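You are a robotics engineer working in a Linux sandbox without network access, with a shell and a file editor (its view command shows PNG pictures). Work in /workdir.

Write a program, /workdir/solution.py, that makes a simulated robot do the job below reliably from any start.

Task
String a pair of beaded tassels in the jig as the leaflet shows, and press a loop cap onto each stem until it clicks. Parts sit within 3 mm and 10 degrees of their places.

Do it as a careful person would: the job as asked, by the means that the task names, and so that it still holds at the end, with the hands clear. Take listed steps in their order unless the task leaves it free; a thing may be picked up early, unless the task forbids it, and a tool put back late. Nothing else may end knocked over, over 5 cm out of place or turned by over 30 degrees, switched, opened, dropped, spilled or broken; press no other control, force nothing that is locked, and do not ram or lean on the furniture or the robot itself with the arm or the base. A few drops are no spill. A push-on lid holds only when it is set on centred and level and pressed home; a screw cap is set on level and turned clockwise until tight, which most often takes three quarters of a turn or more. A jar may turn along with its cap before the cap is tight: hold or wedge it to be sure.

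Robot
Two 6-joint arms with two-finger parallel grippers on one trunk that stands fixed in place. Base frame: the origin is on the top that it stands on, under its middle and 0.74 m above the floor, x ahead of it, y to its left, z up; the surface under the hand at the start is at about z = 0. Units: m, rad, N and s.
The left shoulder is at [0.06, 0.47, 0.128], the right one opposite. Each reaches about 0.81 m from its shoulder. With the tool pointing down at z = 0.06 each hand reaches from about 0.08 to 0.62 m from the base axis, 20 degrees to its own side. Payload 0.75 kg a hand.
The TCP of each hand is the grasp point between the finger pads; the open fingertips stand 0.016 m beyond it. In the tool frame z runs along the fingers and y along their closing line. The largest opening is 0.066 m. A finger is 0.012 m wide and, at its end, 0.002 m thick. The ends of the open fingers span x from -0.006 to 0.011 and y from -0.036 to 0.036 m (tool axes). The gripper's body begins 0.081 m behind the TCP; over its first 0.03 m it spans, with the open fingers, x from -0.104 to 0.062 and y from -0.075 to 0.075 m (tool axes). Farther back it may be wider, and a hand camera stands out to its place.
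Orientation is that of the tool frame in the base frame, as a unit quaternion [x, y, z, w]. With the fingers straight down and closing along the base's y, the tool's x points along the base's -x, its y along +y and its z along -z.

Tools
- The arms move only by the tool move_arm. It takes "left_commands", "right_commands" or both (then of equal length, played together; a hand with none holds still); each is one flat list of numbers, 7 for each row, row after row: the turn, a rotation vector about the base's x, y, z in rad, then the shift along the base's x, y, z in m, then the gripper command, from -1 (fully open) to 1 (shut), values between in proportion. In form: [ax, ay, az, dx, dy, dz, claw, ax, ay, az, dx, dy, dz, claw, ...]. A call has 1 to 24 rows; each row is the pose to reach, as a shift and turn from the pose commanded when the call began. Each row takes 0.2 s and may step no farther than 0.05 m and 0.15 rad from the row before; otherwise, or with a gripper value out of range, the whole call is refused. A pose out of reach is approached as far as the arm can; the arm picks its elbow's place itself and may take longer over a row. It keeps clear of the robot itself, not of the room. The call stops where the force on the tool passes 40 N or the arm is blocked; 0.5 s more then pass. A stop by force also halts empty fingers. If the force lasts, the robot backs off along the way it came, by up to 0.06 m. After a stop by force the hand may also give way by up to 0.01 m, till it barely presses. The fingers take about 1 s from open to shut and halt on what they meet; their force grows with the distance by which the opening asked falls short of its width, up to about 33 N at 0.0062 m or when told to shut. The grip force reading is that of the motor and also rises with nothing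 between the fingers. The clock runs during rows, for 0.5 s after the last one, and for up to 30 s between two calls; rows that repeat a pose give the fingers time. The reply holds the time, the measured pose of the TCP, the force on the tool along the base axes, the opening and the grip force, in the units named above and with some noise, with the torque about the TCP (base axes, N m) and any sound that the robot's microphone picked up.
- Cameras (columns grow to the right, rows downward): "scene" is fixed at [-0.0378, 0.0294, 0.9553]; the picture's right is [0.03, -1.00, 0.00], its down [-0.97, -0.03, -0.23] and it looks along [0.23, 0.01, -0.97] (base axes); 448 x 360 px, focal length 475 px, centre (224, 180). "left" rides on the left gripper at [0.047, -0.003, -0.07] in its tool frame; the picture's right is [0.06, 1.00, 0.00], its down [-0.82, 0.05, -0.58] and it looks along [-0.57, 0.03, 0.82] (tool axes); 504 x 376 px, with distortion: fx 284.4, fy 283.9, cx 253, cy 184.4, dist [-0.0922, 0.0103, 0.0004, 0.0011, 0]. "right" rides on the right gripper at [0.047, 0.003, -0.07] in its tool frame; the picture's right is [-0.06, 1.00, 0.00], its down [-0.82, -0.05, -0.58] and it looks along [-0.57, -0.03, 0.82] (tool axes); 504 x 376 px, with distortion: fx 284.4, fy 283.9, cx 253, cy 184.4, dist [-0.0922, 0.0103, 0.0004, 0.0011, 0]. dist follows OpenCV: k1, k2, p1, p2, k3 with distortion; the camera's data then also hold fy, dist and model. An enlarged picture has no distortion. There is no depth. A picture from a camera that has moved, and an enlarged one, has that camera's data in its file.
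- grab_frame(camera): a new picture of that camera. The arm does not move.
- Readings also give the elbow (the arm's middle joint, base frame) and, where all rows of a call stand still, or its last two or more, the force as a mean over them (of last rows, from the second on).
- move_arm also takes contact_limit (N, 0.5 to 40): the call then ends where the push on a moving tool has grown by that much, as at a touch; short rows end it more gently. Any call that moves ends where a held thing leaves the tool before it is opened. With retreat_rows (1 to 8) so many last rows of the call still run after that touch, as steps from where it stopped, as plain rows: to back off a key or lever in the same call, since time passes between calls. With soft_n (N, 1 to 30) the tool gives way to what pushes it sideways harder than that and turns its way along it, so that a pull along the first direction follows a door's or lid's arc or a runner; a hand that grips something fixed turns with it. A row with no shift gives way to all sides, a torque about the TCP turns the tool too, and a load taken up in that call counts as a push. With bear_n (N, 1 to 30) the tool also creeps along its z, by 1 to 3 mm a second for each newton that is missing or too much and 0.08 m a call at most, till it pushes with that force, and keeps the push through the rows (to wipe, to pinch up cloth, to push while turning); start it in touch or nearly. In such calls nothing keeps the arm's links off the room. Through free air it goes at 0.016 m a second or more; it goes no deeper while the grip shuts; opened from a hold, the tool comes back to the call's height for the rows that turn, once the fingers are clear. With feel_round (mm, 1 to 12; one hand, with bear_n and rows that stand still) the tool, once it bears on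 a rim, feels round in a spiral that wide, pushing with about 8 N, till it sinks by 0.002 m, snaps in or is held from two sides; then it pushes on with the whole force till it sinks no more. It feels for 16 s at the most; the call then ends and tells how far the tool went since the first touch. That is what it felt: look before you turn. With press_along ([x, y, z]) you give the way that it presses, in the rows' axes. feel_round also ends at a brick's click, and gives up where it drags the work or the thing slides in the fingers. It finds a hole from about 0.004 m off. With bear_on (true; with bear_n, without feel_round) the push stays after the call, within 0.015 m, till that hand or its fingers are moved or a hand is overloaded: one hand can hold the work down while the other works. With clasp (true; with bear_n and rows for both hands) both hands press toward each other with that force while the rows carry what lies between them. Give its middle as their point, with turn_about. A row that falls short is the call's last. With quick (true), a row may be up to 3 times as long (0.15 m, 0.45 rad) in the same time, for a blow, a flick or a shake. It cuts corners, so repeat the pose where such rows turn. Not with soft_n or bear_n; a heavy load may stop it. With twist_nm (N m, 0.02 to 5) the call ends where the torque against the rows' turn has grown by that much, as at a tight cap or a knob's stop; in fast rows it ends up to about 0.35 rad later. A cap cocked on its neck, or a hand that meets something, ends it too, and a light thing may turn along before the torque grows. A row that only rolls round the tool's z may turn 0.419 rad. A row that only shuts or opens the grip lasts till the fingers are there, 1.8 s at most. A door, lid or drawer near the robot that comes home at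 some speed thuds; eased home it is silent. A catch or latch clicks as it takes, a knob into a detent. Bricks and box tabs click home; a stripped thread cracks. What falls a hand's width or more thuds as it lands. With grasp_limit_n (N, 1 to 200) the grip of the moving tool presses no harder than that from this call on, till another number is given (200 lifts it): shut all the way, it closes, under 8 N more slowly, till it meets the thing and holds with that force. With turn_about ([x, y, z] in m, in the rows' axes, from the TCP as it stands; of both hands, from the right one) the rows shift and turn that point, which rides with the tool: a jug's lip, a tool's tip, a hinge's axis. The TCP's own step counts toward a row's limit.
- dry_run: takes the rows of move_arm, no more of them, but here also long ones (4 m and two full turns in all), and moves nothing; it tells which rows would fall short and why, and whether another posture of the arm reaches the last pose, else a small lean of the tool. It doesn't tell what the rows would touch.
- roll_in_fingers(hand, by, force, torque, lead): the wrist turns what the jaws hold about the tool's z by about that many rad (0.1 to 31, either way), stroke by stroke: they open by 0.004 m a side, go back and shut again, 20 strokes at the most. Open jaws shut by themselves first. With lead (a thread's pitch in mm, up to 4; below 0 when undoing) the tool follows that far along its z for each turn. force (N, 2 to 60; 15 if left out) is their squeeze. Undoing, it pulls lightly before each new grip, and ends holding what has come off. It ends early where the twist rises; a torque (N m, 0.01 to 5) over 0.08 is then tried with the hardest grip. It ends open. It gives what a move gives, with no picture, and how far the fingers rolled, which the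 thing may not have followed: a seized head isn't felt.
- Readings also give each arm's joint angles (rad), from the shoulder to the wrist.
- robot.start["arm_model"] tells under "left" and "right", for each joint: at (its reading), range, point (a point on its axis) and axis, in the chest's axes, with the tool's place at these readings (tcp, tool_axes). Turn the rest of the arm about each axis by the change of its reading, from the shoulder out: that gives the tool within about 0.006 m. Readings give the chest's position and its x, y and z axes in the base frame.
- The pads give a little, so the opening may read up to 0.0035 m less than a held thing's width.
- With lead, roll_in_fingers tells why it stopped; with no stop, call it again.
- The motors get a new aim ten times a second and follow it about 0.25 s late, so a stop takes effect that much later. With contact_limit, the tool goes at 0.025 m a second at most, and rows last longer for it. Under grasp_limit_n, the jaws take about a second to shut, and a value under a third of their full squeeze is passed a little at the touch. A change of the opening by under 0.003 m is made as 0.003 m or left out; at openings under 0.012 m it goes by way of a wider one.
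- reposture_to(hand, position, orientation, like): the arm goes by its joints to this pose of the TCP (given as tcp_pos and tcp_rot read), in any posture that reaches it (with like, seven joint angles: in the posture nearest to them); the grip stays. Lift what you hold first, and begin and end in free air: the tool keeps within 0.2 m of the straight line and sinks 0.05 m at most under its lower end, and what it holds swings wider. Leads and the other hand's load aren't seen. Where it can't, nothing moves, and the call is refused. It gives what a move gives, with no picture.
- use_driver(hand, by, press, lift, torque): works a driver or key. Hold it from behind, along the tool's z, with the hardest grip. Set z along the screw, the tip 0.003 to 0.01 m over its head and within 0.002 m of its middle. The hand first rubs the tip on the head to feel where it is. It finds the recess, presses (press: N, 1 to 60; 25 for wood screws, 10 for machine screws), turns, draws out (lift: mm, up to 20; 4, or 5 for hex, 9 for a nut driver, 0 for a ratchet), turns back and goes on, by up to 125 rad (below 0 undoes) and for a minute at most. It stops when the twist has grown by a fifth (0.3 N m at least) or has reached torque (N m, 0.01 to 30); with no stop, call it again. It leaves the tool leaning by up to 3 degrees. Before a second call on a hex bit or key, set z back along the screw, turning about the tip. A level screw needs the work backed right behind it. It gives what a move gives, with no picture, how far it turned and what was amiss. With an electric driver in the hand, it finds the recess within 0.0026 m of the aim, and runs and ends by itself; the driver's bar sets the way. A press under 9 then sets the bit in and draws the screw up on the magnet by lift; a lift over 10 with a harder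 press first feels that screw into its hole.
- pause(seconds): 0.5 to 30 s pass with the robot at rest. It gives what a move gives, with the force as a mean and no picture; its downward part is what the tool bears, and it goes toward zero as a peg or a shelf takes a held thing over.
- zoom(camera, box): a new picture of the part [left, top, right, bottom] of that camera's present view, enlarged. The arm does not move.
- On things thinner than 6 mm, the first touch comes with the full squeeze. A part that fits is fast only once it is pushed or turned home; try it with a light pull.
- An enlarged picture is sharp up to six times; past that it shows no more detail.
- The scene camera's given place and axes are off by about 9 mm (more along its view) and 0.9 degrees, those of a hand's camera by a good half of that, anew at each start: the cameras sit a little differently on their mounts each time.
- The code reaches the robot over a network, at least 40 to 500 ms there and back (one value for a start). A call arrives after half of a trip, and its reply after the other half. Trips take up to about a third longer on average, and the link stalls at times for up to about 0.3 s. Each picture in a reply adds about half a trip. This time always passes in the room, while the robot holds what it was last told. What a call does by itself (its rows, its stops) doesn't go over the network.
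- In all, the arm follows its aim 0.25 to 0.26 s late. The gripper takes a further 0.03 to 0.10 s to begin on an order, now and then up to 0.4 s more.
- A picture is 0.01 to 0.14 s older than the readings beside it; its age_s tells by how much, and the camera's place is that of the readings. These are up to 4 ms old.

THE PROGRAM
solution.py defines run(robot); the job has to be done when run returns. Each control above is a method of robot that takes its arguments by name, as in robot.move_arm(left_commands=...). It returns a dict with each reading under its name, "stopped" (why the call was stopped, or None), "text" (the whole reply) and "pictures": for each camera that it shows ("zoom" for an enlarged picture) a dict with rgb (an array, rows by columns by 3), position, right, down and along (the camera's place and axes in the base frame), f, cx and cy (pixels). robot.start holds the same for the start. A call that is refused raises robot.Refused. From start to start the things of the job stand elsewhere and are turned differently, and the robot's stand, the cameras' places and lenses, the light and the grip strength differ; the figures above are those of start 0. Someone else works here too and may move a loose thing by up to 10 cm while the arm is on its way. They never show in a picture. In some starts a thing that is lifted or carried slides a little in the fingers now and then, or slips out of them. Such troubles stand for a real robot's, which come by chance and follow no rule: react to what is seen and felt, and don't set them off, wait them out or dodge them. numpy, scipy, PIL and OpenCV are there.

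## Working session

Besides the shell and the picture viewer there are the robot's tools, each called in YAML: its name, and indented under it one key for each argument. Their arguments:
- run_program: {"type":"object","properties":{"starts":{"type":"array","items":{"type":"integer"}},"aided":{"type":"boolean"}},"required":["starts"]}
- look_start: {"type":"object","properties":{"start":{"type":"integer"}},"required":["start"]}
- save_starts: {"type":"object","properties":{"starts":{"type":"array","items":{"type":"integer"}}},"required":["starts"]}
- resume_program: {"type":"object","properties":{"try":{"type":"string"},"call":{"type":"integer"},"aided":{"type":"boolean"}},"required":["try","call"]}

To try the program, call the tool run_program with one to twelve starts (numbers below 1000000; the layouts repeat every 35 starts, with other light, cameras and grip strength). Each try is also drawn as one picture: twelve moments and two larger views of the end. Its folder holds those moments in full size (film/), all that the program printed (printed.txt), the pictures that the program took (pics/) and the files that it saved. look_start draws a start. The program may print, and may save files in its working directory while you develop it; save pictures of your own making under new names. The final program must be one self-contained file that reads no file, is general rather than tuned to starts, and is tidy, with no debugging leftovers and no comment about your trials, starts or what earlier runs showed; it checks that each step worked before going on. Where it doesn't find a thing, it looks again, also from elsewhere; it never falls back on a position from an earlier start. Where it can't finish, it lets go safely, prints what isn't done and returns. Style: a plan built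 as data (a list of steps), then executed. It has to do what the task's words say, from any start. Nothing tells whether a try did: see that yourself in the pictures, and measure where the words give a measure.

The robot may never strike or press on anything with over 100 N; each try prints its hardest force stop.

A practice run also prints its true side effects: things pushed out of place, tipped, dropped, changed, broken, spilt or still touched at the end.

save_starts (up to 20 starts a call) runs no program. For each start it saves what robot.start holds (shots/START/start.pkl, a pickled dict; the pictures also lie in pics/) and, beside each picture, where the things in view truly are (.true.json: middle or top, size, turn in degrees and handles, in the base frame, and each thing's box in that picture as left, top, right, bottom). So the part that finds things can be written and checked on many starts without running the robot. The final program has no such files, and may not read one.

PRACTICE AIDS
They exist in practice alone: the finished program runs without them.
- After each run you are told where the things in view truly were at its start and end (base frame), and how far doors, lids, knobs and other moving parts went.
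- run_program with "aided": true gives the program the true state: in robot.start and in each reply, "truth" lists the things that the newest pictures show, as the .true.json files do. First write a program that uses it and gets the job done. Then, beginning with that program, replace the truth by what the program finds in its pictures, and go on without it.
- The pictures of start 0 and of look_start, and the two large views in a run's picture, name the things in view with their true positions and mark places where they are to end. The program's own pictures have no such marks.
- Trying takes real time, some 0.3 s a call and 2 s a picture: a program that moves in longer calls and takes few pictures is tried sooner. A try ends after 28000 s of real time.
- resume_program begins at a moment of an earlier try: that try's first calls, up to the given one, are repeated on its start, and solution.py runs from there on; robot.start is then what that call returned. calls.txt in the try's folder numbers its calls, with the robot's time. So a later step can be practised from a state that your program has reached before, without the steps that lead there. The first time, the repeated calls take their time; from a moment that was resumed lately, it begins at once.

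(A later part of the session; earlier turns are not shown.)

```bash
cd /workdir && cat src/f_grasp.py src/g_look.py
```

```text
# ---------------------------------------------------------------- choosing grasps

YAWS = np.arange(-180, 180, 15) * DEG
# The tool's pitch against a part's axis.
PITCHES = np.r_[-110:-40:10, -40:40:5, 40:111:10] * DEG
# Where a part may lie between the pads (tool x, y, z), with a cost for being near their ends.
PAD_SPOTS = np.array([(4, 0, 8), (4, 0, 10.5), (4, 0, 12.5), (2, 0, 13), (6, 0, 12.5), (4, 0, 14.2)]) * MM
PAD_COSTS = np.array([0, 0.3, 1, 2, 2, 5])
# Ever less careful ways to go round a part: the gap beside it, the least clearance and a cost.
ALLOWANCES = [(5.5 * MM, 0.5 * MM, 0), (3 * MM, 0.5 * MM, 2), (2.5 * MM, -MM, 8), (2 * MM, -3.5 * MM, 22)]
APPROACH, TASSEL_APPROACH = 32 * MM, 72 * MM
Grasp = namedtuple("Grasp", "tool way jaws held cost")


def within(outer, inner):
    """A pose that is given in another's axes, in the axes of the base."""
    return Pose(outer.position + (outer.axes @ inner.position[..., None])[..., 0], outer.axes @ inner.axes)


def inverse(pose):
    axes = np.swapaxes(pose.axes, -1, -2)
    return Pose(-(axes @ pose.position[..., None])[..., 0], axes)


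def shifted(pose, shift):
    return Pose(pose.position + shift, pose.axes)


def pick_row(poses, index):
    return Pose(poses.position[index], poses.axes[index])


def cheapest(poses, costs, lack):
    if not np.isfinite(costs).any():
        raise Trouble(f"there is {lack}")
    return pick_row(poses, costs.argmin())


def holds(kind, pitch, spot=PAD_SPOTS[2]):
    """A part's pose in the tool's axes when gripped at a pitch and at a spot of the pads."""
    axes = np.swapaxes(tool_axes(0 * pitch, pitch), -1, -2)
    return Pose(spot - axes[..., 2] * kind.hold, axes)


def load_spheres(kind, held):
    if kind.shape is TASSEL:
        along, radii = np.array([[-19, 0, 23, 54], [16, 14, 14, 8]]) * MM
    else:
        along, radii = np.zeros(1), np.array([kind.shape.extent])
    return np.c_[held.position + along[:, None] * held.axes[:, 2], radii]


def overhang(kind, held):
    """How far the fingertips reach below a held part's lower face."""
    tips = FINGER[:2] - held.position[..., None, :]
    return -(tips @ held.axes[..., 2:])[..., 0].min(-1) - kind.foot


def pose_costs(obstacles, stations, opening, least):
    """For tool poses that go through some stations: a cost that grows with strain and narrow gaps."""
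    postures = [obstacles.kinematics.posture(*station) for station in stations]
    costs = np.max([obstacles.strain(q) for q in postures], 0)
    costs[(np.abs(np.diff(postures, axis=0)) > 1).any((0, 2))] = np.inf
    gaps = np.full(len(costs), np.inf)
    for q in postures:
        alive = np.isfinite(costs) & (gaps > least)
        gaps[alive] = np.minimum(gaps[alive], obstacles.clearance(q[alive], hand_spheres(opening)))
    return np.where(gaps > least, costs + (2.5 * MM / (np.abs(gaps - least) + 1.2 * MM)) ** 2, np.inf)


def deliveries(obstacles, kind, held, places, yaws=YAWS):
    """For each hold and each yaw: the cost of leading the part upright through some places."""
    hold, yaw = grid(np.arange(len(held.position)), np.arange(len(yaws))).T
    stations = [within(Pose(place, about(2, yaws[yaw])), inverse(pick_row(held, hold))) for place in places]
    return pose_costs(obstacles, stations, kind.width + 6 * MM, 0).reshape(-1, len(yaws))


def upright_frames(part):
    """Axes of a part with each end that may be the upper one along z, and y level."""
    ups = part.pose.axes[:, 2] * np.array([[1], [-1]])[:1 + part.kind.two_ended]
    return about(2, np.arctan2(ups[:, 1], ups[:, 0])) @ about(1, np.arccos(np.clip(ups[:, 2], -1, 1)))


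def best_grasp(obstacles, part, pitch_costs, near=None):
    """The cheapest grasp of a part, given what each pitch costs later on; None if there is none."""
    kind, frames = part.kind, upright_frames(part)
    end, yaw, pitch, spot = grid(*map(np.arange, map(len, (frames, YAWS, PITCHES, PAD_SPOTS)))).T
    held = holds(kind, PITCHES[pitch], PAD_SPOTS[spot])
    tool = within(Pose(part.pose.position, frames[end] @ about(2, YAWS[yaw])), inverse(held))
    costs = pitch_costs[pitch] + PAD_COSTS[spot] + (angle_between(tool.axes[:, :, 2], -UP) / 0.6) ** 2
    costs += (tool.axes[:, 2, 1] / 0.2) ** 2
    if near is not None:
        costs += np.minimum(np.sum(np.square(tool.axes - near), (1, 2)) / 0.2, 2.5)
    usable = np.isfinite(costs) & (tool.axes[:, 2, 2] < -0.6) & (np.abs(tool.axes[:, 2, 1]) < 0.55)
    if kind.shape is CAP:
        usable &= overhang(kind, held) < 0.5 * MM
    rows = np.flatnonzero(usable)
    tool, held, costs = pick_row(tool, rows), pick_row(held, rows), costs[rows]
    way = unit(UP - tool.axes[:, :, 1] * tool.axes[:, 2:, 1]) * (TASSEL_APPROACH if kind.shape is TASSEL else APPROACH)
    stations, options = [shifted(tool, way * share) for share in (0, 0.35, 1)], []
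    for gap, least, penalty in ALLOWANCES:
        jaws = max(kind.width, 10 * MM) + 2 * gap
        total = costs + penalty + pose_costs(obstacles, stations, jaws, least)
        if np.isfinite(total).any():
            i = total.argmin()
            options.append(Grasp(pick_row(tool, i), way[i], jaws, pick_row(held, i), total[i]))
            if total[i] < costs.min() + 3 + 3 * penalty:
                break
    return min(options, key=lambda grasp: grasp.cost, default=None)


def pitch_costs(obstacles, kind, places):
    """What each pitch costs when the part is led through some places."""
    costs = deliveries(obstacles, kind, holds(kind, PITCHES), places).min(1)
    best, leeway = (3 * DEG, 10 * DEG) if kind.shape is TASSEL else (8 * DEG, 40 * DEG)
    return costs + ((PITCHES - best) / leeway) ** 2


def viewpoint(arm, obstacles, point, shunned=None):
    """A clear pose from which the camera looks down on a point, not too near a shunned place."""
    yaw, pitch, back = grid(YAWS, np.arange(-30, 61, 15) * DEG, [45 * MM, 75 * MM, 120 * MM]).T
    axes = tool_axes(yaw, pitch)
    tools = Pose(point - axes[:, :, 2] * back[:, None] - axes[:, :, 0] * 10 * MM, axes)
    cameras = within(tools, Pose(*arm.kinematics.camera_in_tool())).position
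    costs = pose_costs(obstacles, [tools], arm.jaws, 5 * MM) + back / 0.05
    costs += ((angle_between(cameras - point, UP) - 24 * DEG) / (12 * DEG)) ** 2
    costs += 0.3 * np.sum(np.square(arm.kinematics.posture(*tools) - arm.q), 1)
    if shunned is not None:
        costs += 20 * (angle_between(cameras - point, shunned - point) < 25 * DEG)
    return cheapest(tools, costs, "no place to look from")


def lookout(arm, obstacles, hover, target, size, shunned):
    """A pose near the hover from which the camera sees a target past the load, not along some shunned sights."""
    kind, held = arm.load
    offsets = grid(np.arange(-70, 71, 10), np.arange(-70, 71, 10), [-25, -10, 5, 20]) * MM
    postures = arm.kinematics.posture(hover.position + offsets, np.broadcast_to(hover.axes, (len(offsets), 3, 3)))
    view = arm.sight(arm.kinematics.posture(*hover))
    sights, load = target - offsets - view.position, within(hover, held).position - view.position
    spots = (target - offsets)[:, None] + size * np.array([0 * X, X, -X, Y, -Y])
    costs = ~view.shows(spots).reshape(-1, 5) @ [200.0, 25, 25, 25, 25]
    beside = (angle_between(sights, load) - (kind.shape.radius + 3 * MM) / norm(load)) * norm(sights)
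    costs += 80 * np.clip(1 - beside / size, 0, 1.5) ** 2
    costs += obstacles.strain(postures) + (norm(offsets) / 0.04) ** 2 + 8 * (offsets[:, 2] < 0)
    costs += np.minimum(((angle_between(sights, -UP) - 24 * DEG) / (10 * DEG)) ** 2, 10)
    costs += (np.maximum(angle_between(sights, view.axes[:, 2]) - 28 * DEG, 0) / (4 * DEG)) ** 2
    costs += 500 * (obstacles.clearance(postures, arm.spheres()) < np.where(offsets[:, 2] < 0, 10 * MM, 3 * MM))
    for sight in shunned:
        costs += 30 * np.exp(-angle_between(sights, sight) / (15 * DEG))
    return shifted(hover, offsets[costs.argmin()])


def resting_place(arm, obstacles, near):
    """A pose that sets the load on a free spot of the table near a point, as upright as the hand allows."""
    kind, held = arm.load
    spots = grid(np.arange(0.1, 0.43, 0.02), np.arange(-0.36, 0.37, 0.02), [0.07])
    crowding = (0.07 - obstacles.distance(spots)) / (3 * MM) + norm(spots - near) / 0.05
    rows = np.argsort(crowding)[:12]
    spot, yaw, pitch = grid(rows, np.arange(len(YAWS)), np.arange(-60, 61, 10)).T
    axes = tool_axes(YAWS[yaw], pitch * DEG)
    points = np.vstack([held.position + kind.shape.points @ held.axes.T, FINGER[:2]]) - held.position
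    places = spots[spot] * [1, 1, 0] + np.outer(2.5 * MM - (axes[:, 2] @ points.T).min(1), UP)
    tools = Pose(places - axes @ held.position, axes)
    tilt = angle_between(axes @ held.axes[:, 2], UP)
    costs = crowding[spot] + pose_costs(obstacles, [tools, shifted(tools, UP * APPROACH)], kind.width + 10 * MM, 0)
    costs += (np.minimum(tilt, np.pi - tilt if kind.two_ended else np.pi) / (15 * DEG)) ** 2
    return cheapest(tools, costs + 0.1 * np.sum(np.square(arm.kinematics.posture(*tools) - arm.q), 1), "no free spot")


# ---------------------------------------------------------------- going about and looking closely

# The least share of a shape's edges that shows a thing: beyond doubt, where it is sought, where it was just put.
CLEAR, SEEN, GLIMPSED = 0.52, 0.36, 0.22


def travel(room, arm, goal, pace=1.0):
    """Takes an arm to a pose by a clear way, once the other arm is parked."""
    for other in room.arms:
        if other is not arm:
            park(room, other)
    arm.follow(room.obstacles(arm).route(arm.q, arm.kinematics.posture(*goal), arm.spheres()), pace)


def is_parked(arm):
    return norm(arm.pose().position - mirrored(arm, PARKED).position) < 0.04


def park(room, arm):
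    if not is_parked(arm):
        arm.follow(room.obstacles(arm).route(arm.q, arm.kinematics.posture(*mirrored(arm, PARKED)), arm.spheres()))


def take_stock(room):
    for arm in room.arms:
        park(room, arm)
        arm.jaws = WIDEST
    room.update(survey(room.arms, room.surveys))


def whole(kind):
    return LOOPED_CAP if kind.shape is CAP else kind.shape


def examine(room, arm, part):
    """Looks at a part from where the arm is; tells whether it is there."""
    place = part.pose.position
    view = arm.look() if part.kind.shape is TASSEL else arm.zoom(place, 24 * MM)
    part.views = part.views[-2:] + [view]
    if not part.known:
        part.weigh({kind: fit_resting(kind, part.views, room.ground(place), 300) for kind in part.fits})
    shape, patches = whole(part.kind), [patch(view, part.pose.position, part.kind.span + 7 * MM)]
    guesses = search(shape, patches, [part.pose.axes], [4 * MM, 4 * MM, 0], 1)
    found = best_fit(shape, guesses, patches, leeway=([3 * MM, 3 * MM, 0.7 * MM], 2 * DEG))
    DEV('examine', shape, found, view, Pose(place, part.pose.axes), part, colour_at(view, arm.grey, found.position, shape.radius))  # dev
    if found.score < SEEN or colour_at(view, arm.grey, found.position, shape.radius) != part.kind.colour:
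        return False
    stands = angle_between(found.axes[:, 2], UP) < 7 * DEG
    if stands:
        found = found._replace(axes=swing(found.axes[:, 2], UP) @ found.axes)
    apart = max(angle_between(other.position - place, view.position - place) for other in part.views)
    if part.known or stands or apart > 20 * DEG:
        part.known, part.surety = True, 1.0
        part.weigh({part.kind: found})
    return True


def is_holding(arm):
    return arm.load is not None and arm.opening > max(arm.load[0].width / 3, 0.6 * MM)


def leading_end(kind, pose):
    return pose.position - pose.axes[:, 2] * kind.foot


def examine_load(arm):
    """Measures how the part lies in the fingers; tells whether it lies as it was thought to."""
    kind, held = arm.load
    if not is_holding(arm):
        raise Trouble(f"the {kind.name} has left the fingers")
    radius = 36 * MM if kind.shape is TASSEL else kind.span + 6 * MM
    view = arm.zoom(within(arm.pose(), held).position, radius).in_tool()
    patches = [patch(view, held.position, radius + 4 * MM, held=kind.shape is not TASSEL)]
    options = {"leeway": ([2 * MM, 0.5 * MM, MM], 4 * DEG), "pivot": kind.hold}
    if kind.shape is TASSEL:
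        options["leeway"] = [1.5 * MM, 0.3 * MM, MM], [0.7 * DEG, 3 * DEG, DEG]
        guesses = [Pose(held.position + X * shift + (held.axes - axes)[:, 2] * kind.hold, axes)
                   for shift in (-2 * MM, 2 * MM) for axes in about(1, np.arange(-14, 15, 2) * DEG) @ held.axes]
    else:
        guesses = search(kind.shape, patches, held.axes @ directions(120, 0.3), [5 * MM, MM, 3 * MM], 3)
    found, other = fit(whole(kind), held, patches, **options), fit_part(kind, guesses, patches, **options)
    if other.evidence > found.evidence + 2 + min(angle_between(other.axes[:, 2], held.axes[:, 2]) / (5 * DEG), 3):
        found = other
    DEV('held', whole(kind), found, view, held)  # dev
    shows = found.score > SEEN
    if kind.shape is TASSEL:
        shows = colour_at(view, arm.grey, found.position + found.axes[:, 2] * 25 * MM, 16 * MM) == kind.colour
    if not shows:
        raise Trouble(f"the {kind.name} does not lie in the fingers as it should")
    arm.load = kind, Pose(*found[:2])
    shifts = norm([found.position - held.position, leading_end(kind, found) - leading_end(kind, held)])
    return shifts.max() < 2.5 * MM and angle_between(found.axes[:, 2], held.axes[:, 2]) < 14 * DEG


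def find_upright(arm, shape, place, reach, colour=None, least=SEEN):
    """Looks for an upright shape near a place whose height is about known; gives the fit or None."""
    view = arm.zoom(place, min(shape.extent, shape.radius + 6 * MM) + reach + 4 * MM)
    patches = [patch(view, place, shape.extent + reach + 5 * MM)]
    level_view = angle_between(view.position - place, UP) > 50 * DEG
    turns, cells = (np.arange(0, 180, 15) * DEG, 1) if shape is LOOPED_CAP else ([0], 3)
    middles = (np.arange(cells) * 2 + 1 - cells) * reach / cells
    guesses = [search(shape, patches, [about(2, turned)], [reach / cells, reach / cells, 3 * MM * level_view], 1, [x, y, 0])[0]
               for turned, x, y in grid(turns, middles, middles)]
    found = best_fit(shape, guesses, patches, widths=(0.6, 0.4, 0.3, 0.25, 0.25),
                     leeway=([3 * MM, 3 * MM, (0.3 + level_view) * MM], np.multiply([1.5, 1.5, 10], DEG)))
    DEV('target', shape, found, view, Pose(place, np.eye(3)), None, colour_at(view, arm.grey, found.position, shape.radius))  # dev
    if found.score > least and colour in (None, colour_at(view, arm.grey, found.position, shape.radius)):
        return found
    return None


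def locate(room, arm, hover, shape, place):
    """Carries the load round a target till two sights of it cross; gives that point."""
    sights, lines = [stem.socket + UP * 30 * MM - place for stem in room.stems if stem.strung], []
    for least in (CLEAR, CLEAR, CLEAR, SEEN, SEEN, SEEN):
        travel(room, arm, lookout(arm, room.obstacles(arm), hover, place, shape.radius + 7 * MM, sights))
        found, camera = find_upright(arm, shape, place, 7 * MM, least=least), arm.sight(arm.q).position
        sights.append(place - camera)
        if found:
            ray = unit(found.position - camera)
            lines.append(np.c_[np.eye(3), found.position] - np.outer(ray, np.r_[ray, ray @ found.position]))
            for other in lines[:-1]:
                rows = np.vstack([other, lines[-1], 0.2 * np.r_[UP, place[2]]])
                point, misfit = np.linalg.lstsq(rows[:, :3], rows[:, 3], rcond=None)[:2]
                DEV('crossing', point * 1e3, np.sqrt(misfit) * 1e3)  # dev
                if misfit[0] < MM ** 2:
                    return point
    room.stale = True
    raise Trouble("the stem or its socket is not to be seen")


def find_topmost(room, arm, stem, least=SEEN):
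    """Looks, from several sides if need be, for a stem's last part in its place; gives the fit or None."""
    kind, shunned = stem.strung[-1], None
    shape, place, colour = whole(kind), stem.top(), kind.colour
    if kind.shape is TASSEL:
        shape, place, colour, least = rod(12 * MM), stem.tip, None, SEEN
    for attempt in range(3):
        if attempt or not arm.sight(arm.q).shows(place + shape.radius * heading(np.arange(6))).all():
            travel(room, arm, viewpoint(arm, room.obstacles(arm), place, shunned))
        found = find_upright(arm, shape, place, 5 * MM, colour, least)
        if found:
            return found
        shunned = arm.sight(arm.q).position
    return None
```

```bash
cd /workdir && cat src/h_skills.py src/i_cap.py src/j_job.py
```

```text
# ---------------------------------------------------------------- picking up and putting down

GRIP_FORCE = 28
Pick = namedtuple("Pick", "arm grasp direct cost")


def choose_pick(room, stem, part):
    """The best way to take a part: by either arm, perhaps brushing other beads, perhaps only to set it down anew."""
    beads = [other for other in room.parts if other.kind.shape is not TASSEL]
    looker = next((arm for arm in room.arms if part.views and part.views[-1].kinematics is arm.kinematics), stem.arm)
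    ways = [(4 * (arm is not looker) + 20 * brushing + 14 * (not direct), arm, brushing, direct)
            for arm in room.arms for brushing in (False, True) for direct in (True, False)]
    best = Pick(looker, None, False, np.inf)
    for penalty, arm, brushing, direct in sorted(ways, key=lambda way: way[0])[:None if part.known else 2]:
        if best.cost < penalty + 5:
            break
        costs = np.zeros(len(PITCHES))
        if direct:
            costs = pitch_costs(room.obstacles(arm, [stem, part]), part.kind, stem.stations(part.kind))
        near = arm.pose().axes if part.views and arm is looker else None
        grasp = best_grasp(room.obstacles(arm, [part] + beads * brushing), part, costs, near)
        if grasp and grasp.cost + penalty < best.cost:
            best = Pick(arm, grasp, direct, grasp.cost + penalty)
    DEV('pick', part, best)  # dev
    return best


def is_above(arm, grasp):
    here = arm.pose()
    off = arm.miss(shifted(grasp.tool, grasp.way), PAD_SPOTS[1])
    return norm(off[:2]) < 10 * MM and abs(off[2]) < 15 * MM and norm(turn_of(here.axes @ grasp.tool.axes.T)) < 20 * DEG


def descend(arm, tool, way):
    """Brings the open fingers to a pose along a way, and exactly so at its end."""
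    arm.settle(shifted(tool, way - 13 * MM * unit(way)), PAD_SPOTS[1], [2 * MM, 2 * MM, 5 * MM], tries=2)
    arm.settle(tool, PAD_SPOTS[1], [1.5 * MM, 1.5 * MM, MM], 0.15, 3)


def grip(room, arm, part, grasp):
    """Takes a part from above it and lifts it; tells whether the jaws found it."""
    kind, arm.jaws = part.kind, grasp.jaws
    descend(arm, grasp.tool, grasp.way)
    DEV('grasp', arm, grasp)  # dev
    arm.set_jaws(0, grasp_limit_n=GRIP_FORCE)
    DEV('shut', arm)  # dev
    if max(kind.width - 4 * MM, 0.6 * MM) < arm.opening < kind.width + 1.5 * MM:
        room.parts.remove(part)
        arm.load = kind, within(inverse(arm.pose()), Pose(part.pose.position, part.pose.axes))
        if arm.load[1].axes[:, 2] @ grasp.held.axes[:, 2] < 0:
            arm.load = kind, Pose(arm.load[1].position, arm.load[1].axes @ about(0, np.pi))
    else:
        arm.set_jaws(grasp.jaws)
        part.views, part.known, part.failures = [], False, part.failures + 1
    arm.lift(norm(grasp.way), 0.4)
    return arm.load is not None


def put_down(room, arm, near):
    """Sets the load on a free spot of the table."""
    goal = resting_place(arm, room.obstacles(arm), near)
    travel(room, arm, shifted(goal, UP * APPROACH))
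    descend(arm, goal, UP * APPROACH)
    kind, held = arm.load
    room.parts.append(Part({kind: Fit(*within(arm.pose(), held), 1, 1, None)}, 1.0))
    arm.load = None
    arm.set_jaws(max(kind.width + 10 * MM, 16 * MM))
    arm.lift(APPROACH)
    DEV('put down', kind.name, room.parts[-1].pose.position * 1e3)  # dev


def fetch(room, stem, kind):
    """Gets a part of a kind into a hand that can string it, and returns that arm."""
    for _ in range(24):
        part = room.likeliest(kind, stem.arm)
        if room.stale or part is None:
            if room.fruitless >= len(SURVEY_VARIANTS):
                break
            take_stock(room)
            continue
        part.assume(kind)
        arm, grasp, direct, _ = choose_pick(room, stem, part)
        if part.known and grasp is None:
            part.views, part.known, part.failures = [], False, part.failures + 3
        elif part.known and is_above(arm, grasp):
            if grip(room, arm, part, grasp):
                if direct:
                    room.fruitless = 0
                    return arm
                examine_load(arm)
                put_down(room, arm, (stem.socket + arm.pose().position) / 2)
        else:
            if grasp and (part.known or not part.views):
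                arm.jaws, goal = grasp.jaws, shifted(grasp.tool, grasp.way)
            else:
                arm = arm if part.views else min(room.arms, key=lambda arm: -arm.side * part.pose.position[1])
                shunned = part.views[-1].position if part.views else None
                goal = viewpoint(arm, room.obstacles(arm), part.pose.position, shunned)
            travel(room, arm, goal)
            if not examine(room, arm, part):
                room.parts.remove(part)
                room.blanks.append(part.pose.position)
                room.stale = part.surety > 0.7 and part.failures < 3
    raise Trouble(f"no {kind.name} could be found and taken")


# ---------------------------------------------------------------- stringing

def upright(arm, place):
    """The tool's pose, nearest to the present one, that has the held part upright at a place."""
    held, tool = arm.load[1], arm.pose().axes
    tool = swing(tool @ held.axes[:, 2], UP) @ tool
    return Pose(place - tool @ held.position, tool)


def load_stations(arm, stem):
    return stem.stations(arm.load[0], max(6 * MM, overhang(*arm.load) + 3 * MM))


def bring(room, arm, stem):
    """Carries the load near its target, and measures both."""
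    examine_load(arm)
    kind, held = arm.load
    places = load_stations(arm, stem)
    tools = within(Pose(places[0], about(2, YAWS)), inverse(held))
    costs = deliveries(room.obstacles(arm, [stem]), kind, pick_row(held, None), places)[0]
    costs += 0.15 * np.sum(np.square(arm.kinematics.posture(*tools) - arm.q), 1)
    hover = cheapest(tools, costs, f"no way to string the {kind.name} as it is held")
    if kind.shape is TASSEL:
        stem.place(np.r_[locate(room, arm, hover, SOCKET, stem.socket)[:2], JIG_SIZE[2]])
    else:
        stem.tip = locate(room, arm, hover, rod(min(stem.bare() - 2 * MM, 12 * MM)), stem.tip)


def thread(room, arm, stem):
    """Lowers the load over the stem, or into the socket; if it meets a rim instead, lifts it again and says no."""
    travel(room, arm, upright(arm, load_stations(arm, stem)[0] + UP * 7 * MM), 0.5)
    examine_load(arm)
    above, below = load_stations(arm, stem)
    hover, end = upright(arm, above), leading_end(*arm.load)
    arm.settle(hover, end, [0.7 * MM, 0.7 * MM, 1.8 * MM], 0.15, 6)
    DEV('hover', arm, hover, end)  # dev
    first = HOVER + 9 * MM
    depths = np.unique(np.clip([0, 24 * MM, np.inf], first, max(above[2] - below[2], first)))
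    for depth in depths:
        goal = shifted(hover, -UP * depth)
        halt = arm.glide(goal, 0.1)
        DEV('down', arm, goal, end)  # dev
        if not is_holding(arm):
            raise Trouble(f"the {arm.load[0].name} has left the fingers")
        blocked = halt or arm.miss(goal, end)[2] > (5.3 if depth == first else 8) * MM
        if blocked or depth in depths[[0, -1]] and not examine_load(arm):
            arm.follow(arm.line(shifted(hover, UP * 14 * MM)), 0.3)
            return False
    return True


def withdraw(arm, stem, opening):
    """Opens the fingers and lifts them clear of a stem."""
    arm.load = None
    arm.set_jaws(opening)
    arm.lift(max(stem.tip[2] + 30 * MM - arm.pose().position[2], 30 * MM), 0.6)


def string(room, stem, kind):
    """Puts a tassel into its socket or a part onto its stem, and sees it in its place."""
    arm = fetch(room, stem, kind)
    for _ in range(4):
        bring(room, arm, stem)
        if thread(room, arm, stem):
            withdraw(arm, stem, max(kind.width + 10 * MM, 16 * MM))
            if not confirm(room, arm, stem, kind, GLIMPSED):
                raise Trouble(f"the {kind.name} does not show in its place")
            return
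    raise Trouble(f"the {kind.name} does not go on")


def confirm(room, arm, stem, kind, least):
    """Counts a part as strung unless it is not to be seen in its place."""
    stem.strung.append(kind)
    found = None
    try:
        found = find_topmost(room, arm, stem, least)
        DEV('done', arm, stem)  # dev
    finally:
        placed = found is not None or kind.shape is CAP and room.has_clicked(stem)
        if not placed:
            stem.strung.pop()
            room.stale = True
    return placed


# ---------------------------------------------------------------- the loop caps

# Where the middle of a cap's top lies when the fingertips, shut on its loop, bear on it.
TIP_SPOT = np.array([4, 0, 15.7]) * MM
LOOP_JAWS, LOOP_TOLERANCE = 18 * MM, 4 * DEG
PRESS_FORCES = (8, 14, 19, 23, 26)


def loop_error(room, cap):
    """By how much a cap has to turn for its loop to run along the jig."""
    loop, wanted = cap.axes[:, 0], room.lengthwise()
    return (np.arctan2(np.cross(loop, wanted)[2], loop @ wanted) + np.pi / 2) % np.pi - np.pi / 2


def on_loop(cap, yaw, pitch):
    """The tool's pose with the fingertips on a cap's top."""
    axes = tool_axes(yaw, pitch)
    return Pose(cap.position + UP * KINDS["loop cap"].foot - axes @ TIP_SPOT, axes)


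def choose_stroke(room, stem, cap, active):
    """An arm, a yaw to take the loop at, a yaw to turn it to, and a pitch; the turn is as complete as can be."""
    error, options = loop_error(room, cap), []
    first = np.arctan2(cap.axes[1, 0], cap.axes[0, 0])
    start, extra, share, pitch = grid([first, first + np.pi], [0, -np.pi * np.sign(error)], [1, 0.5], np.arange(-30, 31, 10) * DEG).T
    end = start + (error + extra) * share
    for arm in room.arms:
        stations = [shifted(on_loop(cap, start, pitch), UP * APPROACH)]
        stations += [on_loop(cap, yaw, pitch) for yaw in np.linspace(start, end, 6)]
        costs = pose_costs(room.obstacles(arm, [stem]), stations, LOOP_JAWS, 2 * MM)
        costs += (pitch / (12 * DEG)) ** 2 + np.abs(end - start) + 30 * (share < 1) + 3 * (arm is not active)
        options.append((costs.min(), arm, *np.c_[start, end, pitch][costs.argmin()]))
    cost, *stroke = min(options, key=lambda option: option[0])
    if not np.isfinite(cost):
        raise Trouble("there is no way to the loop")
    return stroke


def press(room, arm, stem, goal):
    """Bears down on a cap ever harder till it clicks, and eases off."""
    for force in PRESS_FORCES:
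        if room.has_clicked(stem) or arm.push(goal, TIP_SPOT, -UP * force):
            break
        DEV('down', arm, goal, TIP_SPOT)  # dev
    arm.glide(goal, 0.3)


def fasten(room, stem, kind):
    """Takes a cap by its loop, turns the loop along the jig and presses the cap home."""
    for _ in range(4):
        if stem.strung[-1] is not kind:
            string(room, stem, kind)
        arm = next((arm for arm in room.arms if not is_parked(arm)), stem.arm)
        cap = find_topmost(room, arm, stem)
        if cap is None:
            if not room.has_clicked(stem):
                stem.strung.pop()
                room.stale = True
            raise Trouble("the loop cap does not show on its stem")
        if room.has_clicked(stem) and abs(loop_error(room, cap)) < LOOP_TOLERANCE:
            return
        arm, start, end, pitch = choose_stroke(room, stem, cap, arm)
        arm.jaws = LOOP_JAWS
        travel(room, arm, shifted(on_loop(cap, start, pitch), UP * APPROACH))
        cap = find_upright(arm, LOOPED_CAP, cap.position, 4 * MM) or cap
        descend(arm, shifted(on_loop(cap, start, pitch), UP * 2.5 * MM), UP * APPROACH)
        arm.set_jaws(0, grasp_limit_n=GRIP_FORCE)
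        DEV('shut', arm)  # dev
        if arm.opening < 4 * MM:
            yaws = np.linspace(start, end, 2 + int(abs(end - start) / 0.15))
            arm.follow(list(arm.kinematics.posture(*on_loop(cap, yaws, pitch + 0 * yaws))), 0.5)
            DEV('hover', arm, on_loop(cap, end, pitch), TIP_SPOT)  # dev
            if not room.has_clicked(stem):
                press(room, arm, stem, on_loop(cap, end, pitch))
        withdraw(arm, stem, LOOP_JAWS)
    raise Trouble("the loop does not run along the jig" if room.has_clicked(stem) else "the loop cap did not click")


# ---------------------------------------------------------------- the job

Step = namedtuple("Step", "action kind stem words")
STRINGING = ["tassel", "bell cap", "silk ball", "stone spacer", "drum bead", "stone spacer", "pearl"]
# Each step of the leaflet is done on both stems before the next; the arm that ends one begins the next.
PLAN = [Step(string, KINDS[name], stem, f"set the {name} in place")
        for n, name in enumerate(STRINGING) for stem in ((1, 0) if n % 2 else (0, 1))]
PLAN += [Step(action, KINDS["loop cap"], stem, words) for stem in (1, 0)
         for action, words in ((string, "set the loop cap on"), (fasten, "turn the loop and press the cap home"))]


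def get_bearings(arms):
    """Surveys the table, calibrates the arms on what they saw, and maps the room."""
    models, views = [arm.kinematics for arm in arms], []
    for variant in range(len(SURVEY_VARIANTS)):
        try:
            views += survey(arms, variant)
            features, agreeing = calibrate(models, views)
            DEV('cal', agreeing)  # dev
            if min(agreeing) < 100:
                raise Trouble("too little shows in several pictures at once")
            motion = level(models, views)
            return Room(arms, views, features @ turn(motion[:3]).T + motion[3:])
        except Trouble as trouble:
            print(f"Looking again: {trouble}.")
    raise Trouble("the table could not be made out")


def recover(room, stem, kind):
    """Frees the hands after a mishap; tells whether the part has got to its place all the same."""
    placed = False
    for arm in room.arms:
        if is_parked(arm):
            continue
        arm.set_jaws(arm.jaws)
        at_stem = norm((arm.pose().position - stem.tip)[:2]) < 25 * MM
        rise = stem.tip[2] + (30 * MM if at_stem else 0) - arm.pose().position[2]
        if is_holding(arm):
            arm.lift(max(rise, APPROACH), 0.3)
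            put_down(room, arm, arm.pose().position)
            continue
        lost, arm.load = arm.load is not None, None
        arm.set_jaws(max(arm.opening, 18 * MM, (kind.width + 10 * MM) * at_stem))
        arm.lift(max(rise, APPROACH))
        placed = lost and at_stem and confirm(room, arm, stem, kind, SEEN)
        room.stale |= lost and not placed
    return placed


def carry_out(room, step):
    """Does a step, with some more tries after mishaps; tells whether it is done."""
    stem = room.stems[step.stem]
    for _ in range(5):
        try:
            step.action(room, stem, step.kind)
            return True
        except Trouble as trouble:
            print(f"Trouble on the {stem.arm.hand} stem: {trouble}.")
            DEV('TROUBLE', trouble)  # dev
        for _ in range(3):
            with contextlib.suppress(Trouble):
                if recover(room, stem, step.kind):
                    return True
                break
    return False


def execute(room, plan):
    """Does the steps in their order, leaving a stem alone once one of its steps has failed; gives those not done."""
    undone = []
    for step in plan:
        DEV('STEP', room, step)  # dev
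        if any(failed.stem == step.stem for failed in undone) or not carry_out(room, step):
            undone.append(step)
    for arm in room.arms:
        with contextlib.suppress(Trouble):
            park(room, arm)
    return undone


def run(robot):
    try:
        room = get_bearings([Arm(robot, hand) for hand in HANDS])
    except Trouble as trouble:
        print(f"Nothing is done: {trouble}.")
        return
    undone = execute(room, PLAN)
    for step in undone:
        print(f"Not done on the {HANDS[step.stem]} stem: {step.words}.")
    if not undone:
        print("Both tassels are strung and both caps have clicked.")
```

```bash
cd /workdir && cat src/c_things.py; cat devlog.py full.py res.py rec.py dev.py
```

```text
# ---------------------------------------------------------------- the things

def bore(z, depth=1.2):
    """The rims of the countersunk hole in a top face."""
    return [circle(3.1, z, 0, 0.15), circle(1.9, z - depth, -15, 0.6)]


def bead(profile, edges):
    """A shape with two like ends, from its upper half."""
    return Shape([revolved(profile + [(r, -z) for r, z in profile])], edges + [upturned(e) for e in edges])


def wire(edges, thickness):
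    """Both sides of a wire that runs along some edges."""
    return [edges + np.eye(11)[10] * side * thickness / 2 * MM for side in (-1, 1)]


def standing(ring, z):
    """A flat ring set up in the plane of x and z, without the part that is sunk in its holder."""
    ring = ring[:, [0, 2, 1, 3, 5, 4, 6, 8, 7, 9, 10]]
    return ring[ring[:, 2] > 0.8 * ring[:, 2].min()] + np.eye(11)[2] * z


def rod(length):
    """The end of a stem, with its origin at the tip, which counts more than its sides."""
    end = revolved(arc(1.2, 1.2, -90, 90, -1.2))
    return Shape([np.vstack([end, end - UP * length]), end, end], spacing=0.4 * MM)


def block(size, edges=()):
    """A box with its origin in the middle of its top."""
    corners = np.array([(1, 1, 0), (-1, 1, 0), (-1, -1, 0), (1, -1, 0)]) * size / 2
    rim = [[*(a + (b - a) * share), *unit(b - a), *UP, 0, 0]
           for a, b in zip(corners, np.roll(corners, 1, 0)) for share in np.linspace(0.05, 0.95, 25)]
    return Shape([np.vstack([corners, corners - UP * size[2]])], [np.array(rim), *edges], 8 * MM)


BOARD_SIZE, PIN_PITCH, PIN_TOP = np.array([164, 164, 8]) * MM, 56 * MM, 15 * MM
JIG_SIZE, SOCKET_OFFSET = np.array([170, 70, 40]) * MM, 50 * MM
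LEAFLET_SIZE = np.array([0.3, 0.42, 0.31])
TASSEL_LENGTH, SOCKET_DEPTH, CAP_DEPTH, LOOP_HEIGHT = 164 * MM, 26 * MM, 7.4 * MM, 11.4 * MM

BOARD = block(BOARD_SIZE)
JIG = block(JIG_SIZE, [circle(radius, 1.5, 0, 0, 24, x) for radius in (14.4, 17.2) for x in (-50, 50)])
SOCKET = Shape([], [circle(radius, 1.5, 0, 0, 48) for radius in (14.4, 17.2)])
TASSEL = Shape([revolved([(13, -31), (11.5, 10)]), revolved([(8.8, 17), (11.3, 24.4), (10, 31.2)]),
                revolved([(1.2, 43), (1.2, 132.2), (0.6, 133)])], [circle(10, 31.2, 20, 0)], 2 * MM)
BELL = Shape([revolved([(12.8, -7.3), (12.6, -3.8), (12.1, -0.9), (11.3, 1.6), (10.1, 3.8), (8.6, 5.7), (6, 7.8)])],
             [*bore(7.8, 1.5), upturned(circle(12.8, 5.7, 45, 0.72, 32)), upturned(circle(1.9, -6, 0, 0.7))])
BALL = bead(arc(13, 12.2, 0, 70), bore(11.3))
SPACER = bead([(9.6, 0), (8.9, 3.9), (3.1, 4.6)], bore(4.6) + [circle(8.9, 3.9, 50, -0.3, 32)])
DRUM = bead([(10.2, 6), (7, 11)], bore(11) + [circle(7, 11, 25, -0.1, 24), *wire(circle(10, 6, 80, 0.1, 24), 1)])
PEARL = bead(arc(8.5, 8.5, 0, 55.5), bore(7) + [circle(4.8, 7, 15, 0.1)])
CAP = Shape([revolved([(6.1, -7), (6.4, -6.5), (6.4, 3.8), (4, 7)])],
            [circle(4, 7, 20, 0.1), upturned(circle(6.2, 7, 45, 0.72, 24)), upturned(circle(2.5, 7, 0, 0.2))])
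LOOPED_CAP = Shape(CAP.bodies, [CAP.edges, *wire(standing(circle(4.1, count=24), LOOP_HEIGHT), 1.8)])

# width: across the jaws; hold: how far up its axis it is gripped; foot: how far its lower face lies under
# its origin; rise: how much it adds to the string; span: how far it reaches from its origin.
Kind = namedtuple("Kind", "name colour shape width hold foot rise span two_ended")
KINDS = {name: Kind(name, colour, shape, *np.multiply(sizes, MM), two_ended)
         for name, colour, shape, sizes, two_ended in [
             ("tassel", "pink", TASSEL, (2.4, 87, 31, 62.2, 133), False),
             ("bell cap", "brass", BELL, (25, -3, 8, 15.8, 15), False),
             ("silk ball", "pink", BALL, (26, 0, 11.3, 22.6, 13), True),
             ("stone spacer", "plain", SPACER, (18.5, 0, 4.5, 9, 10), True),
             ("drum bead", "green", DRUM, (20.5, 0, 11, 22, 13), True),
             ("pearl", "plain", PEARL, (17, 0, 7, 14, 9), True),
             ("loop cap", "brass", CAP, (12.8, 0, 7, 0, 17), False),
             ("spare bead", "other", BALL, (26, 0, 11.5, 23, 13), True)]}


def tints(rgb):
    """Lightness, red over green and green over blue, as logarithms."""
    r, g, b = np.moveaxis(np.log(rgb + np.float32(4)), -1, 0)
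    return np.stack([(r + g + b) / 3 - np.log(124), r - g, g - b], -1)


def colour_masks(tint):
    red, yellow = tint[..., 1], tint[..., 2]
    masks = {"pink": (red > 0.5) & (yellow < -0.1), "green": (red < -0.25) & (yellow > 0),
             "brass": (np.abs(red - 0.2) < 0.25) & (yellow > 0.5)}
    masks["other"] = (np.hypot(red, yellow) > 0.55) & ~np.any(list(masks.values()), 0)
    return masks


def table_colour(colours):
    tint = norm(tints(colours)[:, 1:])
    return np.median(colours[tint <= np.percentile(tint, 40)], axis=0) + 1


def colour_at(view, grey, centre, radius):
    """The name of the colour that prevails round a point, given how the camera sees grey."""
    spots = centre + radius * grid(*[np.linspace(-0.5, 0.5, 12)] * 2) @ view.axes.T[:2]
    masks = colour_masks(tints(sample(view.rgb, view.pixels(spots[None]))[0] * (120 / grey)))
    shares = {"plain": 0.3, **{colour: mask.mean() for colour, mask in masks.items()}}
    return max(shares, key=shares.get)
"""development only: prints and pictures"""
import sys,numpy as np,cv2,time,pickle
import sol; from sol import *
from viz import draw
np.set_printoptions(precision=1,suppress=True,linewidth=200)
ST={'n':0,'robot':None,'off':np.zeros(3),'t0':time.time()}
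def out(*a):
    r=ST['robot']
    if 'f' not in ST: ST['f']=open('dev.txt','w')
    print(f'[{r.n} {r.clock:.0f}s {time.time()-ST["t0"]:.0f}r]',*a,file=ST['f'],flush=True)
def save(tag,im):
    ST['n']+=1; cv2.putText(im,f"{ST['n']} {tag}",(3,14),0,.45,(0,255,255),1,cv2.LINE_AA); cv2.imwrite(f"d{ST['n']:03d}_{tag.split()[0]}.jpg",im)
def near_truth(p,r=.03):
    T=ST['robot'].last.get('truth',[]); return [(t['name'].split()[-2][:5],*[int(round(v)) for v in (np.array(t['centre'])+ST['off']-p)*1e3],t['tilt']) for t in T if norm((np.array(t['centre'])+ST['off']-p)[:2])<r and 'jig' not in t['name']]
def name_of(sh): return next((k.name for k in KINDS.values() if k.shape is sh),'loop cap' if sh is LOOPED_CAP else 'socket' if sh is SOCKET else 'rod')
def DEV(tag,*a):
    r=ST['robot']
    if tag in('examine','held','target'):
        sh,f,view,g=a[:4]; nm=name_of(sh)
        c=f.position+(f.axes[:,2]*.04 if sh is TASSEL and tag=='examine' else 0); rad=(.1 if tag=='examine' else .04) if sh is TASSEL else sh.extent+5*MM
        save(f'{tag} {nm} {f.score:.2f}',draw(sh,f,patch(view,c,rad),220))
        tilt=f'pitch {np.arctan2(f.axes[0,2],-f.axes[2,2])/DEG:.0f} roll {np.arcsin(f.axes[1,2])/DEG:.0f}' if tag=='held' else f'tilt {angle_between(f.axes[:,2],UP)/DEG:.0f}'
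        out(tag,nm,f'#{ST["n"]} {f.score:.2f} at',f.position*1e3,'moved',(f.position-g.position)*1e3,f'turned {angle_between(f.axes[:,2],g.axes[:,2])/DEG:.0f}' if tag=='held' else '',tilt,*([near_truth(f.position,.012),{k.name[:5]:round(x.evidence) for k,x in a[4].fits.items()},len(a[4].views)] if tag=='examine' else []),f'loop {np.arctan2(f.axes[1,0],f.axes[0,0])/DEG%180:.0f}' if sh is LOOPED_CAP and tag=='target' else '',*a[5:])
        with open('views.pkl','ab') as fh:
            v=copy.copy(view); v.rgb=cv2.imencode('.png',view.rgb)[1]; pickle.dump((ST['n'],tag,nm,tuple(f),v,tuple(g),r.last.get('truth',[]),ST['off']),fh)
    elif tag=='stock':
        room=a[0]; j=[t for t in r.start.get('truth',[]) if 'jig' in t['name']]
        if j: ST['off']=(room.jig.position-j[0]['centre'])*[1,1,0]
        out(tag,'jig',room.jig.position*1e3,f'yaw {np.arctan2(room.jig.axes[1,0],room.jig.axes[0,0])/DEG%180:.0f} off',ST['off']*1e3,' '.join(f'{p.kind.name[:5]}({p.pose.position[0]*1e3:.0f},{p.pose.position[1]*1e3:.0f}){p.surety:.1f}' for p in room.parts))
    elif tag=='pick':
        p,b=a; out(tag,p.kind.name,p.pose.position*1e3,f'known {p.known}',b.arm.hand,f'direct {b.direct} cost {b.cost:.1f}')
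    elif tag=='grasp':
        arm,g=a; out(tag,'miss',arm.miss(g.tool,PAD_SPOTS[1])*1e3,f'cost {g.cost:.1f} jaws {g.jaws*1e3:.0f} tilt {angle_between(g.tool.axes[:,2],-UP)/DEG:.0f} pitch {np.arctan2(g.held.axes[0,2],-g.held.axes[2,2])/DEG:.0f} spot',g.held.position*1e3)
    elif tag=='shut':
        arm,=a; out(tag,f'opening {arm.opening*1e3:.1f} force',r.last[arm.hand+'_finger_force'],r.last['stopped'] or '')
    elif tag in('hover','down'):
        arm,g,e=a; out(tag,'miss',arm.miss(g,e)*1e3,'F',r.last[arm.hand+'_contact_force'],f'op {arm.opening*1e3:.1f}',r.last['stopped'] or '',r.last.get('heard',''))
    elif tag=='done':
        arm,stem=a; out(tag,near_truth(stem.socket*[1,1,0])[-3:])
    elif tag=='STEP':
        room,step=a; i=next(i for i,x in enumerate(PLAN) if x is step); out(tag,i,step.words,step.stem); dump(room,f'state{i}.pkl')
    else: out(tag,*a)
    ST['troubles']=ST.get('troubles',0)+(tag=='TROUBLE')
    if ST['troubles']>ST.get('allowed',6) or time.time()-ST['t0']>ST.get('limit',9000): out('GUARD'); raise Guard()
class Guard(Exception): pass
def named(): return {'robot':ST['robot'],**KINDS}
def dump(room,f):
    N={id(v):k for k,v in named().items()}
    class P(pickle.Pickler):
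        def persistent_id(s,o): return N.get(id(o))
    room.overview.layers=None; P(open(f,'wb')).dump((room,ST['off'],ST['robot'].n))
def restore(f):
    class U(pickle.Unpickler):
        def persistent_load(s,k): return named()[k]
    room,ST['off'],n=U(open(f,'rb')).load(); ST['robot'].n=n; ST['robot'].last=ST['robot'].start; return room
sol.DEV=DEV
from load import load
S=load(); import devlog,time
def main(robot):
    devlog.ST.update(robot=robot,n=0,t0=time.time(),troubles=0); devlog.ST.pop('f',None)
    try: S.run(robot)
    except devlog.Guard: print('GUARD')
from load import load
S=load(); import devlog,glob
def main(robot):
    run,i,j=open('/workdir/tmp/resume.txt').read().split(); devlog.ST['robot']=robot
    room=devlog.restore(glob.glob(f'/workdir/runs/{run}*')[0]+f'/state{i}.pkl')
    try: print(S.execute(room,S.PLAN[int(i):int(j)]))
    except devlog.Guard: print('GUARD')
"""development only: records calls for replay"""
import pickle,cv2,numpy as np,time
def pack(r):
    r=dict(r)
    if 'pictures' in r: r['pictures']={k:{**v,'rgb':cv2.imencode('.png',v['rgb'],[cv2.IMWRITE_PNG_COMPRESSION,1])[1]} for k,v in r['pictures'].items()}
    return r
def unpack(r):
    r=dict(r)
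    if 'pictures' in r: r['pictures']={k:{**v,'rgb':cv2.imdecode(v['rgb'],1)} for k,v in r['pictures'].items()}
    return r
class Rec:
    def __init__(s,robot):
        s._r=robot; s.start=robot.start; s.Refused=robot.Refused; s.f=open('log.pkl','wb'); s.n=0; s.clock=0; s.truth={}; s.put(('start',{},pack(robot.start)))
    def put(s,x): pickle.dump(x,s.f); s.f.flush()
    def __getattr__(s,name):
        def call(**kw):
            try: r=getattr(s._r,name)(**kw)
            except s.Refused as e:
                s.put((name,kw,{'refused':str(e)})); raise
            s.n+=1; s.clock=r.get('clock',s.clock); s.last=r; s.put((name,kw,pack(r))); return r
        return call
def read(run):
    out=[]; f=open(run+'/log.pkl','rb')
    while True:
        try: out.append(pickle.load(f))
        except Exception: return out
class End(BaseException): pass
class Replay:
    class Refused(Exception): pass
    def __init__(s,run): s.L=read(run); s.start=unpack(s.L[0][2]); s.i=0; s.n=0; s.clock=0
    def __getattr__(s,name):
        def call(**kw):
            s.i+=1
            if s.i>=len(s.L) or s.L[s.i][0]!=name: raise End(f'replay ends at {s.i}: {name}')
            r=s.L[s.i][2]
            if 'refused' in r: raise s.Refused(r['refused'])
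            s.n+=1; s.clock=r.get('clock',s.clock); s.last=r; return unpack(r)
        return call
import numpy as np, pickle, os, time, sys
from kin import *
np.set_printoptions(precision=4,suppress=True,linewidth=200)
LOG=[]
def slim(r): return {k:v for k,v in r.items() if k not in('pictures','text')}
class Arm:
    def __init__(s,robot,hand):
        s.r=robot; s.h=hand; s.last=robot.start; s.K=Kin(robot.start,hand)
        s.cp=np.array(robot.start[hand+'_tcp_pos']); s.cR=Rot.from_quat(robot.start[hand+'_tcp_rot']).as_matrix(); s.g=-1
    @property
    def p(s): return np.array(s.last[s.h+'_tcp_pos'])
    @property
    def R(s): return Rot.from_quat(s.last[s.h+'_tcp_rot']).as_matrix()
    @property
    def q(s): return np.array(s.last[s.h+'_joint angles'])[J]
    def play(s,poses,g=None,**kw):
        g=s.g if g is None else g
        while poses:
            part,poses=poses[:24],poses[24:]
            rows=[[*rotvec(R@s.cR.T),*(p-s.cp),g] for p,R in part]
            r=s.r.move_arm(**{s.h+'_commands':[float(v) for row in rows for v in row]},**kw)
            s.cp,s.cR=part[-1]; s.g=g; s.last=r
            LOG.append(('move',s.h,s.cp.copy(),s.cR.copy(),slim(r)))
            if r['stopped']: print('STOP',r['stopped']); break
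        return r
    def move(s,p,R=None,g=None,hold=0,step=0.04,**kw):
        R=s.cR if R is None else R; p=np.array(p,float)
        d=p-s.cp; w=rotvec(R@s.cR.T)
        n=max(1,int(np.ceil(max(np.linalg.norm(d)/step,np.linalg.norm(w)/0.14))))
        P=[(s.cp+d*k/n,rot(w*k/n)@s.cR) for k in range(1,n+1)]
        return s.play(P+[P[-1]]*hold,g,**kw)
    def pic(s,box=None,tag=''):
        r=s.r.grab_frame(camera=s.h) if box is None else s.r.zoom(camera=s.h,box=[int(b) for b in box])
        P=r['pictures'][s.h if box is None else 'zoom']
        LOG.append(('pic',s.h,box,P,slim(s.last),tag,r.get('truth'))); return P
def down(yaw=0,pitch=0,roll=0):
    return (Rot.from_euler('z',yaw,degrees=True)*Rot.from_euler('y',pitch,degrees=True)*Rot.from_euler('x',roll,degrees=True)*Rot.from_quat([0,1,0,0])).as_matrix()
def save(robot): pickle.dump((slim(robot.start),LOG),open('log.pkl','wb'))
```

```bash
cd /workdir && cat t_touch.py; PYTHONPATH=.:$PYTHONPATH python3 t_touch.py 2>&1 | tail -30; cat rep.py; cat load.py; cat t_st.py
```

```text
import rec,glob,sys,re,numpy as np
np.set_printoptions(precision=1,suppress=True)
rows=[]
for d in sorted(sum((glob.glob(f'runs/{a}*') for a in sys.argv[1:]),[])):
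    L=rec.read(d); T=open(d+'/dev.txt').read().splitlines()
    for j,l in enumerate(T):
        if '] grasp miss' in l:
            i=int(l[1:].split()[0]); n,k,r=L[i]; h='left' if 'left_commands' in k else 'right'
            miss=np.array(re.search(r'miss \[(.*?)\]',l)[1].split(),float); r2=L[i+1][2]
            rows.append((r[h+'_contact_force'][2],d[9:],i,T[j-1].split('] ')[1][5:14],miss,r[h+'_contact_force'],r2[h+'_contact_force'],(np.subtract(r2[h+'_tcp_pos'],r[h+'_tcp_pos'])*1e3),round(r2[h+'_opening']*1e3,1),r[h+'_tcp_pos'][2]))
print(np.percentile([r[0] for r in rows],[0,10,25,50,75,90,95]))
for r in sorted(rows,key=lambda r:-r[0])[:16]: print(*r)
Traceback (most recent call last):
  File "/workdir/t_touch.py", line 11, in <module>
    print(np.percentile([r[0] for r in rows],[0,10,25,50,75,90,95]))
          ~~~~~~~~~~~~~^^^^^^^^^^^^^^^^^^^^^^^^^^^^^^^^^^^^^^^^^^^^
IndexError: index -1 is out of bounds for axis 0 with size 0
"""brief report of a run's dev log: only the steps that were not plain"""
import sys,glob,re
for d in sorted(glob.glob(f'/workdir/runs/{sys.argv[1]}*')):
    L=open(d+'/dev.txt').read().splitlines(); print('=====',d[14:],L[-1][:22])
    idx=[i for i,l in enumerate(L) if '] STEP' in l]+[len(L)]
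    for a,b in zip(idx,idx[1:]):
        s=L[a:b]; c=lambda t:sum(('] '+t) in l for l in s)
        odd=['STOCK']*c('stock')+['PUT']*c('put down')+[l.split('] ',1)[1][8:70] for l in s if 'TROUBLE' in l or 'GUARD' in l]
        if odd or c('examine')>4 or c('shut')>1 or c('target')>5 or c('hover')>1: print(' ',s[0].split('] ')[1][5:28].ljust(24),f'ex{c("examine")} sh{c("shut")} tg{c("target")} hv{c("hover")}',*odd)
import glob,sys,types
def load(extra=''):
    m=types.ModuleType('sol'); sys.modules['sol']=m
    for f in sorted(glob.glob('/workdir/src/*.py')): exec(compile(open(f).read(),f,'exec'),m.__dict__)
    exec(extra,m.__dict__); return m
from load import load
S=load(); from sol import *
import devlog,glob,types
def state(run,i):
    devlog.ST['robot']=types.SimpleNamespace(start={},n=0,clock=0); devlog.ST['f']=open('/dev/null','w')
    return devlog.restore(glob.glob(f'/workdir/runs/{run}*')[0]+f'/state{i}.pkl')
```

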